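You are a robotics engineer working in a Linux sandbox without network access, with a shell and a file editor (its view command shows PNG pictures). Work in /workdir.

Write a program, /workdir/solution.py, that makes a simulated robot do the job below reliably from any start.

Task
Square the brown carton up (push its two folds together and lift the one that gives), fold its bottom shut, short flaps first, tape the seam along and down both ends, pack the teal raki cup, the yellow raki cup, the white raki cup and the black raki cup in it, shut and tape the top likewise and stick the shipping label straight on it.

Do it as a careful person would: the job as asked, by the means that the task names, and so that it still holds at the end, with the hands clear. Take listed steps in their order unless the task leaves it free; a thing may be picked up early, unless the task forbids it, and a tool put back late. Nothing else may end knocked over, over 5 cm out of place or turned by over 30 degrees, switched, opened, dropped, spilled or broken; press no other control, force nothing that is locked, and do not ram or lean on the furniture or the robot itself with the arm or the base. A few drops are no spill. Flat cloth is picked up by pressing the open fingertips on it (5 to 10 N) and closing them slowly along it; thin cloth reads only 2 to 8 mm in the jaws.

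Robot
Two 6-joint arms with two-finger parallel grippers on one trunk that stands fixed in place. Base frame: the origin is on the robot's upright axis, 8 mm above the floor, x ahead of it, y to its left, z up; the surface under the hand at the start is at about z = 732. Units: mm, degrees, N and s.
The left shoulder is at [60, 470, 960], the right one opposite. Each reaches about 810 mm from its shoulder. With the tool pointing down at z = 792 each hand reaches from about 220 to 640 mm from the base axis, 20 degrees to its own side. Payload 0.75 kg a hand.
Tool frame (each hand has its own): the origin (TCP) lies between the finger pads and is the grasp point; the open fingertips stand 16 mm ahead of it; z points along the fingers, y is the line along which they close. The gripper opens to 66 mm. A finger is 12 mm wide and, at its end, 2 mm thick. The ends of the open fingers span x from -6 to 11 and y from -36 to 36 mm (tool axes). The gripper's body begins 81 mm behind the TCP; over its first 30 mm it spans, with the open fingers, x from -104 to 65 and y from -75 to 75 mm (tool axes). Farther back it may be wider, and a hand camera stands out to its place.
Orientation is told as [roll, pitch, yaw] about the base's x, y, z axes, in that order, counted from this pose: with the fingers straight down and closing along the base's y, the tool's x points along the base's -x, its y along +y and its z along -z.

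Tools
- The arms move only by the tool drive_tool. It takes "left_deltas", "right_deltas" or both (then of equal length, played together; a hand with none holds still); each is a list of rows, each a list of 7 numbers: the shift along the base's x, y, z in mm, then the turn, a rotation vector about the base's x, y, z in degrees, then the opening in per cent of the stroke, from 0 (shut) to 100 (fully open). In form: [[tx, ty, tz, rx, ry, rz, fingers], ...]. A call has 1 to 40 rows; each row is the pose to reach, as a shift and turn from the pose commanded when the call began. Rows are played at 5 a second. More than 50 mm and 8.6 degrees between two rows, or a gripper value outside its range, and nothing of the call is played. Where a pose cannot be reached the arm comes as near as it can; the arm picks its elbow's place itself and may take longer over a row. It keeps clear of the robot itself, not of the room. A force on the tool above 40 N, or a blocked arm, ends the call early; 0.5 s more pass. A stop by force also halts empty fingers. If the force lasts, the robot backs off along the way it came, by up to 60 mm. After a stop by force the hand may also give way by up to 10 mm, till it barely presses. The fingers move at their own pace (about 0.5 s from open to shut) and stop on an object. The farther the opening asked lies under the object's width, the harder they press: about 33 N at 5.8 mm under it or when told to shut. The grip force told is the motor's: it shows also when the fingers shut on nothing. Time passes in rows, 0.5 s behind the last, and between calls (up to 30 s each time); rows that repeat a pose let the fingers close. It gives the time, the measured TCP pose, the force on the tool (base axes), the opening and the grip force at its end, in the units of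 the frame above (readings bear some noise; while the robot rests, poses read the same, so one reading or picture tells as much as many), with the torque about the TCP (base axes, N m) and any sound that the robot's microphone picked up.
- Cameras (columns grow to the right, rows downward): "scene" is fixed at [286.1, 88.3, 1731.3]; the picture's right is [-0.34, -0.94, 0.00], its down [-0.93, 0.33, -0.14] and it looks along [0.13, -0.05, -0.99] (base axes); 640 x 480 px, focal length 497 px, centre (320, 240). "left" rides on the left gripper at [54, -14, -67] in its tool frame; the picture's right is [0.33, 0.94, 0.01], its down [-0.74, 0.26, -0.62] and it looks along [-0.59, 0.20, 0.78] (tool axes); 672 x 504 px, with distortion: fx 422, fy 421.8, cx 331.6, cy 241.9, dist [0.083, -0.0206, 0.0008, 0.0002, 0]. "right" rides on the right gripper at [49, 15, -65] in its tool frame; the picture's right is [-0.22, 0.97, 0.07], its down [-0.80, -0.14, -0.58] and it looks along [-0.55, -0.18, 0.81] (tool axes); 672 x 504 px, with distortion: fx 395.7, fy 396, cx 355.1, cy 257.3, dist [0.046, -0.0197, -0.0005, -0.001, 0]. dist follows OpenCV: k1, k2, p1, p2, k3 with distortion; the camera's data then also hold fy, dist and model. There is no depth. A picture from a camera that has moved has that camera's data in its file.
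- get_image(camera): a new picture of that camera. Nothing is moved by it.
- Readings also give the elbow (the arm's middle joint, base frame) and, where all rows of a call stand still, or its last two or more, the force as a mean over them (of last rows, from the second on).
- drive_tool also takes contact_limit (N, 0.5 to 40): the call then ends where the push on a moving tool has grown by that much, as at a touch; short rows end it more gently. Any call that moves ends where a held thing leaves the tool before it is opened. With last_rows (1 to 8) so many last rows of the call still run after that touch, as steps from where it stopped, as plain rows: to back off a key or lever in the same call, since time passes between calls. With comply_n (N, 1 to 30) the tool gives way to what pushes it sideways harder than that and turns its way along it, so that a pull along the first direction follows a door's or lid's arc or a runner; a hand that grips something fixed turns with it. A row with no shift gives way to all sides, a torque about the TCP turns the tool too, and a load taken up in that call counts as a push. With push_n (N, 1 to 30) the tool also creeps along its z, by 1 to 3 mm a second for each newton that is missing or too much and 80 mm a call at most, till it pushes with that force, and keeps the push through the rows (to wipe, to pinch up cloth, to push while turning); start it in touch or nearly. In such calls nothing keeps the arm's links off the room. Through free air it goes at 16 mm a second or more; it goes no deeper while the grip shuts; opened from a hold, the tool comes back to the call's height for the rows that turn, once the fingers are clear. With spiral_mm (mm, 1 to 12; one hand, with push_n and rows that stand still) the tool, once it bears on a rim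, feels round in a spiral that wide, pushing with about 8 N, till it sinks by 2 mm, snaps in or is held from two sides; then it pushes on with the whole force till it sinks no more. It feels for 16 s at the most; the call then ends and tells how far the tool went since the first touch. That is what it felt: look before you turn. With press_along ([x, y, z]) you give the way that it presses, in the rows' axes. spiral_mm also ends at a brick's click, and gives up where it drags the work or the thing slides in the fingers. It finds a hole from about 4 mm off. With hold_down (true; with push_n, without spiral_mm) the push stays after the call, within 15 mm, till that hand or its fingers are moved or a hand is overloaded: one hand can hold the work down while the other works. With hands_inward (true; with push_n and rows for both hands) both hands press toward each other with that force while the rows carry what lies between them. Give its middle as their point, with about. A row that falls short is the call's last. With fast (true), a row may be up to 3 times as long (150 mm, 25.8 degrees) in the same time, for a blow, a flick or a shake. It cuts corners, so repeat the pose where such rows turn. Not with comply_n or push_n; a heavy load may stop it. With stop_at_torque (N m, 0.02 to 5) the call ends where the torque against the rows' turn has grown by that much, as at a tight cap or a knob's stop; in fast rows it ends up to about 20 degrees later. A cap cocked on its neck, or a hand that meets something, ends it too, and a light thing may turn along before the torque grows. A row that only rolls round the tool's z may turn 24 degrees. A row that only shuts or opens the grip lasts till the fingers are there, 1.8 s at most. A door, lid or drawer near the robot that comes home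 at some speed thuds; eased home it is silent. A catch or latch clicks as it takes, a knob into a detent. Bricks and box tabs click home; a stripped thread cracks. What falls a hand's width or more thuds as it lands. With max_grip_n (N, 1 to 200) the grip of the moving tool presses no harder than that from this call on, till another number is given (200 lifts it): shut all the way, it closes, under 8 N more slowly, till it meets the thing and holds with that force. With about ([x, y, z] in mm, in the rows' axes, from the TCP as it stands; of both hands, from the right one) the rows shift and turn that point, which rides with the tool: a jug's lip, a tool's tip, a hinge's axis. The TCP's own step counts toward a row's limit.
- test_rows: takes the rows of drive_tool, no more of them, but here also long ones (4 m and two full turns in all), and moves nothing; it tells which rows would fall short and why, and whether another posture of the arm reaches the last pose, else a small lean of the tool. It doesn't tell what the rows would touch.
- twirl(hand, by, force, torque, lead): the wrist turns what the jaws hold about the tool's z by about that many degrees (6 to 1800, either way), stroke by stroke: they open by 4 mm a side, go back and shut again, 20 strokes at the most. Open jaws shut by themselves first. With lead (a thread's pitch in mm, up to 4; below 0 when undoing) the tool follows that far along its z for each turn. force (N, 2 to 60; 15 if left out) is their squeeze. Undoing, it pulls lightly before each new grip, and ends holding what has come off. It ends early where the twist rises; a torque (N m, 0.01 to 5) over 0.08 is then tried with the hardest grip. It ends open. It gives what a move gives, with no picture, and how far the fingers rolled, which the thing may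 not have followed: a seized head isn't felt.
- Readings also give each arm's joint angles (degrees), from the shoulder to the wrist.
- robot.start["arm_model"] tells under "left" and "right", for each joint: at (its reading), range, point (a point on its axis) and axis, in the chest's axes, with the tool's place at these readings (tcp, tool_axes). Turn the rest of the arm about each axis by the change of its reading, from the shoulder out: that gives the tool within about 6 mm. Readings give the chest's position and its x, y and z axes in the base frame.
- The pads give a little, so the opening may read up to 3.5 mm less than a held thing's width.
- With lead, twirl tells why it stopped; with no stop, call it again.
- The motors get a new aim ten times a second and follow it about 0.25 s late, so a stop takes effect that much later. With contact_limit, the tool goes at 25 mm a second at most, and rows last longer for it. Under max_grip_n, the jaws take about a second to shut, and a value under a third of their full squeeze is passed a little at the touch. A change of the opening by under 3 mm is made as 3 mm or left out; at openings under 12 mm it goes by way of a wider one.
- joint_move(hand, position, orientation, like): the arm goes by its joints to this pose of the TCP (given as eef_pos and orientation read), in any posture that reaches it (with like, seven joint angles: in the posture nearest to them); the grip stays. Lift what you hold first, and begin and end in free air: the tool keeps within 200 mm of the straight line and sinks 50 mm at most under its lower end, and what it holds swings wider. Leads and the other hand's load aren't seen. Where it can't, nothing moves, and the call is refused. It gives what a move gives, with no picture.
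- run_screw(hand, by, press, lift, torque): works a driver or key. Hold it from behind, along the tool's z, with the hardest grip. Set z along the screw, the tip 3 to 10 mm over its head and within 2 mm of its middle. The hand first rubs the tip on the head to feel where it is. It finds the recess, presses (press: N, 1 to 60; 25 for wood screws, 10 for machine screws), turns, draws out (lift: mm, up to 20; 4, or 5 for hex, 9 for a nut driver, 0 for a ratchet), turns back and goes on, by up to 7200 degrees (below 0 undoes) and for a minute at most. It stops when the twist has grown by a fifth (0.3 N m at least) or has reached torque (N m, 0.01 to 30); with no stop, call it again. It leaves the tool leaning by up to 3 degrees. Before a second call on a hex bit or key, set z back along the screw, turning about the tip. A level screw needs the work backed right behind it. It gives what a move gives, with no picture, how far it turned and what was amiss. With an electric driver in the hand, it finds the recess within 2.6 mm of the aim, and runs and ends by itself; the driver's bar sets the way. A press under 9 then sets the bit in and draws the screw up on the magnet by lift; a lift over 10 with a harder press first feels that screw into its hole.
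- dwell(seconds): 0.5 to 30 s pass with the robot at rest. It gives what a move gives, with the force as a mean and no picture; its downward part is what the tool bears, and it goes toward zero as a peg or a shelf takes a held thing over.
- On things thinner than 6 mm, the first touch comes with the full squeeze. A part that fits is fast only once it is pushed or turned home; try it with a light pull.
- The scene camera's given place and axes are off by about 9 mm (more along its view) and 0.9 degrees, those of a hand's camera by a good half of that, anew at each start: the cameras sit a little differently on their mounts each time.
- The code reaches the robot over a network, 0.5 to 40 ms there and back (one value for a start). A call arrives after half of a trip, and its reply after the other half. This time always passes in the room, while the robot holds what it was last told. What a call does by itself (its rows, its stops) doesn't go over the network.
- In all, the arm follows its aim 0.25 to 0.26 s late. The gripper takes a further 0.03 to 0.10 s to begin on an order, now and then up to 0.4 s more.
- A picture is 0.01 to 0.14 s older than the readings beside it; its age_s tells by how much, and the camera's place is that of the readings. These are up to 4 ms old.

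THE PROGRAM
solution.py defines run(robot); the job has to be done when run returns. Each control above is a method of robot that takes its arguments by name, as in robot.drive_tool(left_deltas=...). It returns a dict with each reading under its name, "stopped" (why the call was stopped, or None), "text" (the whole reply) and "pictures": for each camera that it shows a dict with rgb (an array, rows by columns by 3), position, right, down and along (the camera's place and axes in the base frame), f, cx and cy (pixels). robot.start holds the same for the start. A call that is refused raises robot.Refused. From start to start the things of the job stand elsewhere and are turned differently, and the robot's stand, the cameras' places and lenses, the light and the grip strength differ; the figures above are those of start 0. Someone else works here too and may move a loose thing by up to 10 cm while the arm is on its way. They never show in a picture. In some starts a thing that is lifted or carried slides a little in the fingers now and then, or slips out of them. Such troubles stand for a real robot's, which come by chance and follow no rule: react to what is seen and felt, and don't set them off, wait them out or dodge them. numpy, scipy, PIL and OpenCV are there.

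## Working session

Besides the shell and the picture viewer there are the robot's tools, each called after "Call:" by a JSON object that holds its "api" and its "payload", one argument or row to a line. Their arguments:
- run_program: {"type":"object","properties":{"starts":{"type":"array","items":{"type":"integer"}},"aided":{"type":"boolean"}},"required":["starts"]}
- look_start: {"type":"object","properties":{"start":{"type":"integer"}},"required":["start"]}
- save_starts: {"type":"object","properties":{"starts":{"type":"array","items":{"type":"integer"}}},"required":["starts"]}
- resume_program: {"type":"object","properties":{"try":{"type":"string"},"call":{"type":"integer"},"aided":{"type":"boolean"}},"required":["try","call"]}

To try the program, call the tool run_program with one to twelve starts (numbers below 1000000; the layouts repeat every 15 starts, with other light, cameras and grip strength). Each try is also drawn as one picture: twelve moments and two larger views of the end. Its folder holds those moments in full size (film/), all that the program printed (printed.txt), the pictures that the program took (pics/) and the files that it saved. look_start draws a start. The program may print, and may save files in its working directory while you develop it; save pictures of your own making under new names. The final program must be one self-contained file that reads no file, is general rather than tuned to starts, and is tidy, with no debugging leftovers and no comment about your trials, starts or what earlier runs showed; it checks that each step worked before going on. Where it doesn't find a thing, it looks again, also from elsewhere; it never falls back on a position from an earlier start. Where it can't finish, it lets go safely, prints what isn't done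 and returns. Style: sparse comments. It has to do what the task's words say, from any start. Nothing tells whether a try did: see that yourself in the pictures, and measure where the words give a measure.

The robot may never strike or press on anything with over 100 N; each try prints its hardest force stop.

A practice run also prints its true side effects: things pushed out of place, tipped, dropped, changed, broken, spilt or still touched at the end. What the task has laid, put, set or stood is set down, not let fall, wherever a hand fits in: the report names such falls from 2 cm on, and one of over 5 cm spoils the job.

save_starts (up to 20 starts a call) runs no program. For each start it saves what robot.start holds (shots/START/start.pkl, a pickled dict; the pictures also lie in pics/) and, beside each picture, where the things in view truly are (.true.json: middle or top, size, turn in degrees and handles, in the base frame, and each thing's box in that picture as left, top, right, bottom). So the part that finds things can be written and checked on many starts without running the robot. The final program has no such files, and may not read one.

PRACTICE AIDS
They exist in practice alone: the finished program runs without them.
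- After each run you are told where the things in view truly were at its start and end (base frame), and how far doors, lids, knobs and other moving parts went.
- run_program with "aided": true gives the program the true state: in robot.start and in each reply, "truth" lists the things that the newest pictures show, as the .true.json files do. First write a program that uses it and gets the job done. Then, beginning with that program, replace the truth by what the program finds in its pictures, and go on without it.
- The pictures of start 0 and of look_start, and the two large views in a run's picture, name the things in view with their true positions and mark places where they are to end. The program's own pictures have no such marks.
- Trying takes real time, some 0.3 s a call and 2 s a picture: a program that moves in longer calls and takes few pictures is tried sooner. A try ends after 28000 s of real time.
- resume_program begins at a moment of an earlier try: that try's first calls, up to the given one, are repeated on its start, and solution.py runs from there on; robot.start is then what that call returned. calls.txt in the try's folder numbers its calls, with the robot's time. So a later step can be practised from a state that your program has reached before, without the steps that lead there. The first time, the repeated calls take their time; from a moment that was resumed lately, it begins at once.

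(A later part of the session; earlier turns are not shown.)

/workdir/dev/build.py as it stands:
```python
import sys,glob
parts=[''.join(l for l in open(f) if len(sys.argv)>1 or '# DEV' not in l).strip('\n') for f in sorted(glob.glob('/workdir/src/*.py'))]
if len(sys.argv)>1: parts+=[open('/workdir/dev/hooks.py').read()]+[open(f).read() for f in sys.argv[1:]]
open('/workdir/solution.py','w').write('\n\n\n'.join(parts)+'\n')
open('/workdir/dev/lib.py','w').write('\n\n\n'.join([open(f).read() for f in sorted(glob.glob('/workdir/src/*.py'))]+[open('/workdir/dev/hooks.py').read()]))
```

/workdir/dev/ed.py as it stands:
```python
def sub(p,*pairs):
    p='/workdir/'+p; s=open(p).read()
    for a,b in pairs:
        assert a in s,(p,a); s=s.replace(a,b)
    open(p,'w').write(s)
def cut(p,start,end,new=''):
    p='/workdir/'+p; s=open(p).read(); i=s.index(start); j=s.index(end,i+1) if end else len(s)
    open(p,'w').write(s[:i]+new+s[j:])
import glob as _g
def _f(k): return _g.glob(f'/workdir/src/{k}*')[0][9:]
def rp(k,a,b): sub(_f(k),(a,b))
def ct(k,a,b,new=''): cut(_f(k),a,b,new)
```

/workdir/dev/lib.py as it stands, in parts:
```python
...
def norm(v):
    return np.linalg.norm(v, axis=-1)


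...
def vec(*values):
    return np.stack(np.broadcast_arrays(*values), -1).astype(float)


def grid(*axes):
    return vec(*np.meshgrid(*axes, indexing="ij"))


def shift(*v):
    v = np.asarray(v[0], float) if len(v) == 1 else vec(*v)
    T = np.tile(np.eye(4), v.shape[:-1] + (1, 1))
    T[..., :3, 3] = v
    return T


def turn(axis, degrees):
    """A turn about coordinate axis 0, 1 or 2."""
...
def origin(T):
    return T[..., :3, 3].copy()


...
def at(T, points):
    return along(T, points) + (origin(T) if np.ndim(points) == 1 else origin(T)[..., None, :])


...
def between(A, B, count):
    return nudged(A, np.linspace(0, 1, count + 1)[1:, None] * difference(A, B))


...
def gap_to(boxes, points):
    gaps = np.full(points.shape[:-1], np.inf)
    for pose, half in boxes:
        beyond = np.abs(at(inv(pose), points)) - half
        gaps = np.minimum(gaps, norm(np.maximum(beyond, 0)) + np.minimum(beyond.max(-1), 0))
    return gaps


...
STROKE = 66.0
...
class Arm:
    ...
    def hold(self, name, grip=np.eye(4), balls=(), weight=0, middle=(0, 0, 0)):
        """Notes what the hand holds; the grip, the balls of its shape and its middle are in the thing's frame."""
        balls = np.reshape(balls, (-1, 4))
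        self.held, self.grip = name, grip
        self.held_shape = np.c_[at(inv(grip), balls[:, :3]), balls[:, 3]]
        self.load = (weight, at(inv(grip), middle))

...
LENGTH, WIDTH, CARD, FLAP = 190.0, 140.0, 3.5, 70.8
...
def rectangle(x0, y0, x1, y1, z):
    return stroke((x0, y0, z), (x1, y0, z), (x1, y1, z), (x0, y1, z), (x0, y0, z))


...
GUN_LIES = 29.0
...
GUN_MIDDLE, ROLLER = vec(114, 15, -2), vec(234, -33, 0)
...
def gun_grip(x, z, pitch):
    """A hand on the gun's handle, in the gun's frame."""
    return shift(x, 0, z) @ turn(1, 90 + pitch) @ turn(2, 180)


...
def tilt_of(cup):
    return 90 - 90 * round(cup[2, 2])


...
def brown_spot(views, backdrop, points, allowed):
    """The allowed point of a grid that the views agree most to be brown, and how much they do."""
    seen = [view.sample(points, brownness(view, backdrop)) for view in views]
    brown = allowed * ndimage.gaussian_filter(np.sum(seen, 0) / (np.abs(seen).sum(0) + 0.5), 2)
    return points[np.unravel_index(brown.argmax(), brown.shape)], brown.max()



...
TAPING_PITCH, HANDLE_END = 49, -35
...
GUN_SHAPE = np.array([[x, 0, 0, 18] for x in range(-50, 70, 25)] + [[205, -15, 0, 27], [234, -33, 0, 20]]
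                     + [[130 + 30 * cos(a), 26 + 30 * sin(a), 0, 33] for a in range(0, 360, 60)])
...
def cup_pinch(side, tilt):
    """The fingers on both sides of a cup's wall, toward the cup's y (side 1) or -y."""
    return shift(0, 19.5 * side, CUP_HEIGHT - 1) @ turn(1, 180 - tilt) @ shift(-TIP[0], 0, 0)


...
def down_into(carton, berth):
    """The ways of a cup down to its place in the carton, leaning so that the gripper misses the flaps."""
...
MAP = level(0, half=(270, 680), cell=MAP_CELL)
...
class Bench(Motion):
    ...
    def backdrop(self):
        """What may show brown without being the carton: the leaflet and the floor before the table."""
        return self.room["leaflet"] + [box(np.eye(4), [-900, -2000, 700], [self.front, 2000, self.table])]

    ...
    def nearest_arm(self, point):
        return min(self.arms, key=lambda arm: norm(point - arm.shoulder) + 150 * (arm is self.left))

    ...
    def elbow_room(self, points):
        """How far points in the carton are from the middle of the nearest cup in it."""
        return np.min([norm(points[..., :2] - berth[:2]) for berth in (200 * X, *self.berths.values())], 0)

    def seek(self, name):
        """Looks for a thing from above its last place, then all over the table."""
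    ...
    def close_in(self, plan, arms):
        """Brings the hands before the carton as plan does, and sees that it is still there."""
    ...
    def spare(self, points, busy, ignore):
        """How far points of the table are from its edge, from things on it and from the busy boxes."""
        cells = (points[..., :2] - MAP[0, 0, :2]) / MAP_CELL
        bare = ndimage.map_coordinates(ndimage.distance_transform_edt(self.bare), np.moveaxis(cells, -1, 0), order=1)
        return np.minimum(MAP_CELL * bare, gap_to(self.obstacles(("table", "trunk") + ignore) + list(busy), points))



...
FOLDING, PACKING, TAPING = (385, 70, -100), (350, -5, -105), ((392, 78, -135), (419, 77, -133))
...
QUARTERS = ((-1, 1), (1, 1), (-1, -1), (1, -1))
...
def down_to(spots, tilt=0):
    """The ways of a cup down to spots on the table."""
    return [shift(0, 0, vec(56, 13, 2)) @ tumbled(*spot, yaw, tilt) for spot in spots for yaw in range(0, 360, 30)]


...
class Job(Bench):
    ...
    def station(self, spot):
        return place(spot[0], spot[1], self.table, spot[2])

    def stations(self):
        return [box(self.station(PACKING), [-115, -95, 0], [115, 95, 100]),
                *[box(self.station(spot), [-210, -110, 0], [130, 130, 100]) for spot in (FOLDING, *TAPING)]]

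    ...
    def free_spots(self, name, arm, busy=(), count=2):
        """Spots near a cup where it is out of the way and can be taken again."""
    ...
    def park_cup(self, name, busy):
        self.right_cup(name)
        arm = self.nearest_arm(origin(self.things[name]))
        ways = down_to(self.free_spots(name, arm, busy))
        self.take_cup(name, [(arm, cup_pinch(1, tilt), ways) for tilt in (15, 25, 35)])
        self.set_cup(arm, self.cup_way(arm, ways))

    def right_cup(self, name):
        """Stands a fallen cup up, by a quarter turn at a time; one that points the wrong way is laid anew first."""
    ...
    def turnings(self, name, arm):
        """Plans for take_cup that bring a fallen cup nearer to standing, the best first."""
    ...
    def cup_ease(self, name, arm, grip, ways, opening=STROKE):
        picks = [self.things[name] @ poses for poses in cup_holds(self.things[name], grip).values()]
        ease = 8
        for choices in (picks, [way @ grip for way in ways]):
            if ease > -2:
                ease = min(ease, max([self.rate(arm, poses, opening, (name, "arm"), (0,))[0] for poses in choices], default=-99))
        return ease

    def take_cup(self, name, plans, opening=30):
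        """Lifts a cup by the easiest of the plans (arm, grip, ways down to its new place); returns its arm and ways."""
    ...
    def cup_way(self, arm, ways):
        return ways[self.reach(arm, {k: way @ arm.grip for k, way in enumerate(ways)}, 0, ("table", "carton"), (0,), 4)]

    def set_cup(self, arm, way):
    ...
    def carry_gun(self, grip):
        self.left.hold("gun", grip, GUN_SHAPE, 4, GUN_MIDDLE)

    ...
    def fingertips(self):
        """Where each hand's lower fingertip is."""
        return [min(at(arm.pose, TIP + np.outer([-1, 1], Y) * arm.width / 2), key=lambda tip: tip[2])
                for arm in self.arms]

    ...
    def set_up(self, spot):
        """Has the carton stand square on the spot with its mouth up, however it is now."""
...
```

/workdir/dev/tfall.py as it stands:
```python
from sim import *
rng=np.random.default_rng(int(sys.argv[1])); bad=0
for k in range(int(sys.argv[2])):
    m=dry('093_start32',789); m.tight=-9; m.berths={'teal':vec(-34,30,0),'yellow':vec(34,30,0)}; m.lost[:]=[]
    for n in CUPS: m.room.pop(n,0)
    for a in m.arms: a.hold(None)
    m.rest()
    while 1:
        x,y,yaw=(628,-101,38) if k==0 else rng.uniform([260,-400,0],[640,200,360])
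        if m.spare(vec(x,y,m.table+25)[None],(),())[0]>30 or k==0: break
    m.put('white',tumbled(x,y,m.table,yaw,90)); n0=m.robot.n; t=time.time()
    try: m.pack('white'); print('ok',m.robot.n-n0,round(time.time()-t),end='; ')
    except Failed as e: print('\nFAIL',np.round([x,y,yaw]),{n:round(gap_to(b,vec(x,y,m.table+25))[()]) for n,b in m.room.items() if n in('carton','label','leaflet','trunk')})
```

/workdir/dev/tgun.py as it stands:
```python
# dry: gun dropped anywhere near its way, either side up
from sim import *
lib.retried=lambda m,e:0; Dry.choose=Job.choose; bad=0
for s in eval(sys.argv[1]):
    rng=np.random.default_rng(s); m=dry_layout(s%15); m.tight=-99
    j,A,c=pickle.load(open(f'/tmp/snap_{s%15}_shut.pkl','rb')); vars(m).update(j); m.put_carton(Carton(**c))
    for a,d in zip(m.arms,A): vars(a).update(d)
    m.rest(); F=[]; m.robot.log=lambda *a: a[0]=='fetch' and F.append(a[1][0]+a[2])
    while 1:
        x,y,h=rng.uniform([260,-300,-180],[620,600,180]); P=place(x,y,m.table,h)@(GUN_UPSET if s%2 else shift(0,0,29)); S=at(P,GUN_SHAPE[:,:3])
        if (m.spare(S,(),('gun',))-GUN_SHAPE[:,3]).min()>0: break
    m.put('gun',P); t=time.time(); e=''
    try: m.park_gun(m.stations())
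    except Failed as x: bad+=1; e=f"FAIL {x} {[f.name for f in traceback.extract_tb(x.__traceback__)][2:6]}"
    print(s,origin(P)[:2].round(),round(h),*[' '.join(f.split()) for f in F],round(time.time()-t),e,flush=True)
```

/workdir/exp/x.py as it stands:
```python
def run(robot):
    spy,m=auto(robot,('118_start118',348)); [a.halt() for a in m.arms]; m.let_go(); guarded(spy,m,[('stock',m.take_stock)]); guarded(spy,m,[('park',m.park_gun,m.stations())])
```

View /workdir/view/a.png

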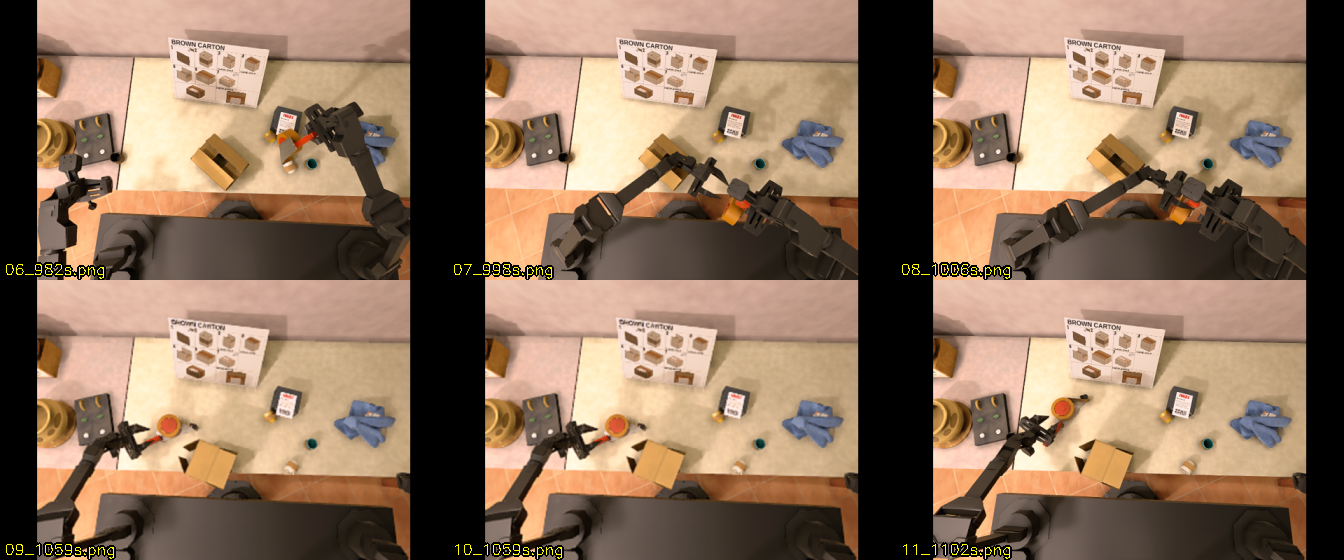

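```bash
cd /workdir; python - <<'E'
import sys; sys.path.insert(0,'dev')
from ed import *
ct('60','def gun_lift(','def cup_pinch(','''def gun_pinch(x, z, pitch):
    """A light grip, in which the gun turns about that point between the fingertips."""
    return gun_grip(x, z, pitch) @ shift(0, 0, -13)


def gun_lift(lean, x, pitch):
    """In the lying gun's frame: a hand that comes to the end of its handle (two) and lifts it till it hangs."""
    way = gun_pinch(vec(HANDLE_END, HANDLE_END, x / 4 - 30, x), vec(80, -12, 160, 290), vec(pitch, pitch, pitch / 2 + 45, 90))
    return turn(0, vec(lean, lean, 0, 0)) @ way


def gun_swing():
    """Likewise, a hand that stands the hanging gun on its nose and swings it down on to its plate."""
    angles = vec(90, 90, 75, 60, 45, 30, 15, 0)
    x, _, z = at(shift(241, 0, -GUN_LIES) @ turn(1, angles), [HANDLE_END - 241, 0, 28]).T
    return gun_pinch(x, np.r_[290, z[1:]], np.interp(angles, [0, 90], [80, 90]))


''')
rp('60','HANDLE_END = 49, -35','HANDLE_END = 49, -30')
rp('60','CUP_SHAPE = ','''DROOPING_SHAPE = [np.c_[at(turn(1, droop), GUN_SHAPE[:, :3] - 49 * X) + 60 * X, GUN_SHAPE[:, 3]] for droop in (0, 25, 50)]
CUP_SHAPE = ''')
rp('80','gun_grip(HANDLE_END, 0, 0) @ roll','gun_pinch(HANDLE_END - 5, 0, 0) @ roll')
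rp('80','''        self.carry_gun(ways[left][1])
''','''        self.carry_gun(ways[left][1], DROOPING_SHAPE)
''')
rp('80','''    def carry_gun(self, grip):
        self.left.hold("gun", grip, GUN_SHAPE, 4, GUN_MIDDLE)''','''    def carry_gun(self, grip, shape=GUN_SHAPE):
        self.left.hold("gun", grip, shape, 4, GUN_MIDDLE)''')
rp('80','gun_grip(49, vec(90, 0), 80)}','gun_grip(44, vec(90, 0), 80)}')
rp('80','grid(range(260, 461, 40), range(-160, 41, 40), [self.table + 300]','grid(range(320, 481, 40), range(-160, 41, 40), [self.table + 350]')
rp('70','''        point, brown = brown_spot(views, known + self.backdrop(), MAP + (self.table + 30) * Z, self.bare)
''','''        points = MAP + (self.table + 30) * Z
        likely = self.bare / (1 + norm(points - origin(self.things[name])) / 400)
        point, brown = brown_spot(views, known + self.backdrop(), points, likely)
''')
rp('50','def brown_spot(views, backdrop, points, allowed):\n    """The allowed point of a grid that the views agree most to be brown, and how much they do."""','def brown_spot(views, backdrop, points, weights):\n    """The point of a weighted grid that the views agree most to be brown, and how much they do."""')
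rp('50','brown = allowed * ndimage','brown = weights * ndimage')
ct('80','    def park_cup(','    def right_cup(','''    def park_cup(self, name, busy):
        ways = {arm: down_to(self.free_spots(name, arm, busy)) for arm in self.by_nearness(name)}
        arm, ways = self.take_cup(name, [(arm, cup_pinch(side, tilt), ways[arm])
                                         for arm in ways for tilt in (15, 25, 35, 45, 55) for side in (1, -1)])
        self.set_cup(arm, self.cup_way(arm, ways))

    def by_nearness(self, name):
        return sorted(self.arms, key=lambda arm: arm is not self.nearest_arm(origin(self.things[name])))

''')
ct('80','''            arms = sorted(self.arms, key=lambda arm: arm is not self.nearest_arm(origin(self.things[name])))
            plans = []''','''            self.set_cup(arm, self.cup_way(arm, ways))
            self.seek(name)''','''            plans = (plan for arm in self.by_nearness(name) for plan in self.turnings(name, arm))
            arm, ways = self.take_cup(name, plans, STROKE, 3)
''')
rp('80','''    def take_cup(self, name, plans, opening=30):
        """Lifts a cup by the easiest of the plans (arm, grip, ways down to its new place); returns its arm and ways."""
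        arm, grip, ways = max(plans, key=lambda plan: self.cup_ease(name, *plan, opening))
''','''    def take_cup(self, name, plans, opening=30, enough=8):
        """Lifts a cup by an easy one of the plans (arm, grip, ways down to its new place); returns its arm and ways."""
        rated = []
        for plan in plans:
            rated.append((self.cup_ease(name, *plan, opening), plan))
            if rated[-1][0] >= enough:
                break
        arm, grip, ways = max(rated, key=lambda r: r[0])[1]
''')
rp('80','def cup_ease(self, name, arm, grip, ways, opening=STROKE):','def cup_ease(self, name, arm, grip, ways, opening=30):')
rp('80','''            cup = self.things[name]
            if tilt_of(cup) or gap_to(''','''            self.right_cup(name)
            cup = self.things[name]
            if gap_to(''')
ct('80','    def pack(','        self.set_cup(arm, self.close_in(','''    def away_from(self, name):
        """A spot to which the standing carton can be slid so that a hand gets at that cup."""
        def worth(spot):
            way = between(self.station(PACKING), self.station(spot), 4)
            rim = at(way, rectangle(-LENGTH / 2, -WIDTH / 2, LENGTH / 2, WIDTH / 2, 25)[::5])
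            room = min(norm(rim[-1] - origin(self.things[name])).min(), 130)
            return room + 9 * min(self.spare(rim, (), ("carton",)).min(), 12) - 0.2 * norm(spot - PACKING)

        return max(PACKING + grid(range(-25, 76, 25), range(-90, 181, 30), [0]).reshape(-1, 3), key=worth)

    def pack(self, name):
        def plans():
            return [(arm, cup_pinch(np.sign(berth.prod()), 15), down_into(self.carton, berth)) for arm in self.arms[::-1]]

        self.set_up(PACKING)
        if name in self.berths:
            return
        berth = max((self.berth(*quarter) for quarter in QUARTERS), key=lambda berth: min(self.elbow_room(berth), 55))
        if tilt_of(self.things[name]) or all(self.cup_ease(name, *plan) <= -2 for plan in plans()):
            self.set_up(self.away_from(name))
            if tilt_of(self.things[name]):
                self.right_cup(name)
            else:
                self.park_cup(name, self.stations())
            self.set_up(PACKING)
        arm, _ = self.take_cup(name, plans())
''')
rp('80','self.free_spots(name, arm, count=5)','self.free_spots(name, arm, self.stations()[:1], 5)')
E
python dev/build.py exp/x.py; cd dev; time (python tmove.py cup '(0,4,14)' 12 > /tmp/a.txt 2>&1 &  (python tgun.py 'range(50)' | grep -E 'FAIL| r\['; python tfall.py 1 14) > /tmp/b.txt 2>&1; wait); cat /tmp/a.txt /tmp/b.txt | cut -c1-190
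```

```text
cup 0 of 36
3 [ 395. -218.] 58 r[440 430 769][ 0 0 -120] 4 
4 [578.  44.] 86 0 FAIL the left hand has no room to work ['take_gun', 'fetch_gun', 'approach', 'come']
13 [615. -42.] 113 0 FAIL the right hand has no room to work ['take_gun', 'fetch_gun', 'approach', 'come']
21 [ 503. -123.] 62 0 FAIL the right hand has no room to work ['take_gun', 'fetch_gun', 'approach', 'come']
23 [496. 188.] 126 0 FAIL the left hand has no room to work ['take_gun', 'fetch_gun', 'approach', 'come']
26 [606. 168.] -107 0 FAIL the left hand has no room to work ['take_gun', 'fetch_gun', 'approach', 'come']
29 [574. 108.] -71 0 FAIL the left hand has no room to work ['take_gun', 'fetch_gun', 'approach', 'come']
43 [600. 234.] 159 l[350 520 773][ 0 0 -40] 1 FAIL the left hand has no room to work ['take_gun', 'fetch_gun', 'swing_gun', 'reach']
/workdir/dev/lib.py:1450: UserWarning: Gimbal lock detected. Setting third angle to zero since it is not possible to uniquely determine all angles.
  if self.spot(name, [self.picture(arm)], self.around(name), 12):
/workdir/dev/lib.py:1436: UserWarning: Gimbal lock detected. Setting third angle to zero since it is not possible to uniquely determine all angles.
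  if self.spot(name, views, self.around(name)) or self.spot_fallen(name, views):
  NO right {0: ' -4lab1 '}

FAIL [ 628 -101   38] {'trunk': 429, 'leaflet': 124, 'carton': 216, 'label': 89}
ok 47 4; ok 36 2; ok 35 2; ok 23 2; ok 23 1; ok 22 1; ok 36 3; ok 24 1; ok 23 2; ok 49 4; ok 22 1; ok 35 3; ok 36 2; 
real	1m12.434s
user	1m35.091s
sys	0m0.938s
```

```bash
cd /workdir && ls && wc -l src/* && cat exp/x.py
```

```text
dev
exp
finals
old
p
pics
runs
shots
solution.py
src
start0
view
   151 src/10_geometry.py
   151 src/20_arm.py
   241 src/25_motion.py
    61 src/30_camera.py
    88 src/35_calibration.py
    57 src/40_carton.py
    98 src/45_vision.py
   268 src/50_things.py
   148 src/60_holds.py
   216 src/70_bench.py
   873 src/80_job.py
    24 src/90_run.py
  2376 total
def run(robot):
    spy,m=auto(robot,('118_start118',348)); [a.halt() for a in m.arms]; m.let_go(); guarded(spy,m,[('stock',m.take_stock)]); guarded(spy,m,[('park',m.park_gun,m.stations())])
```

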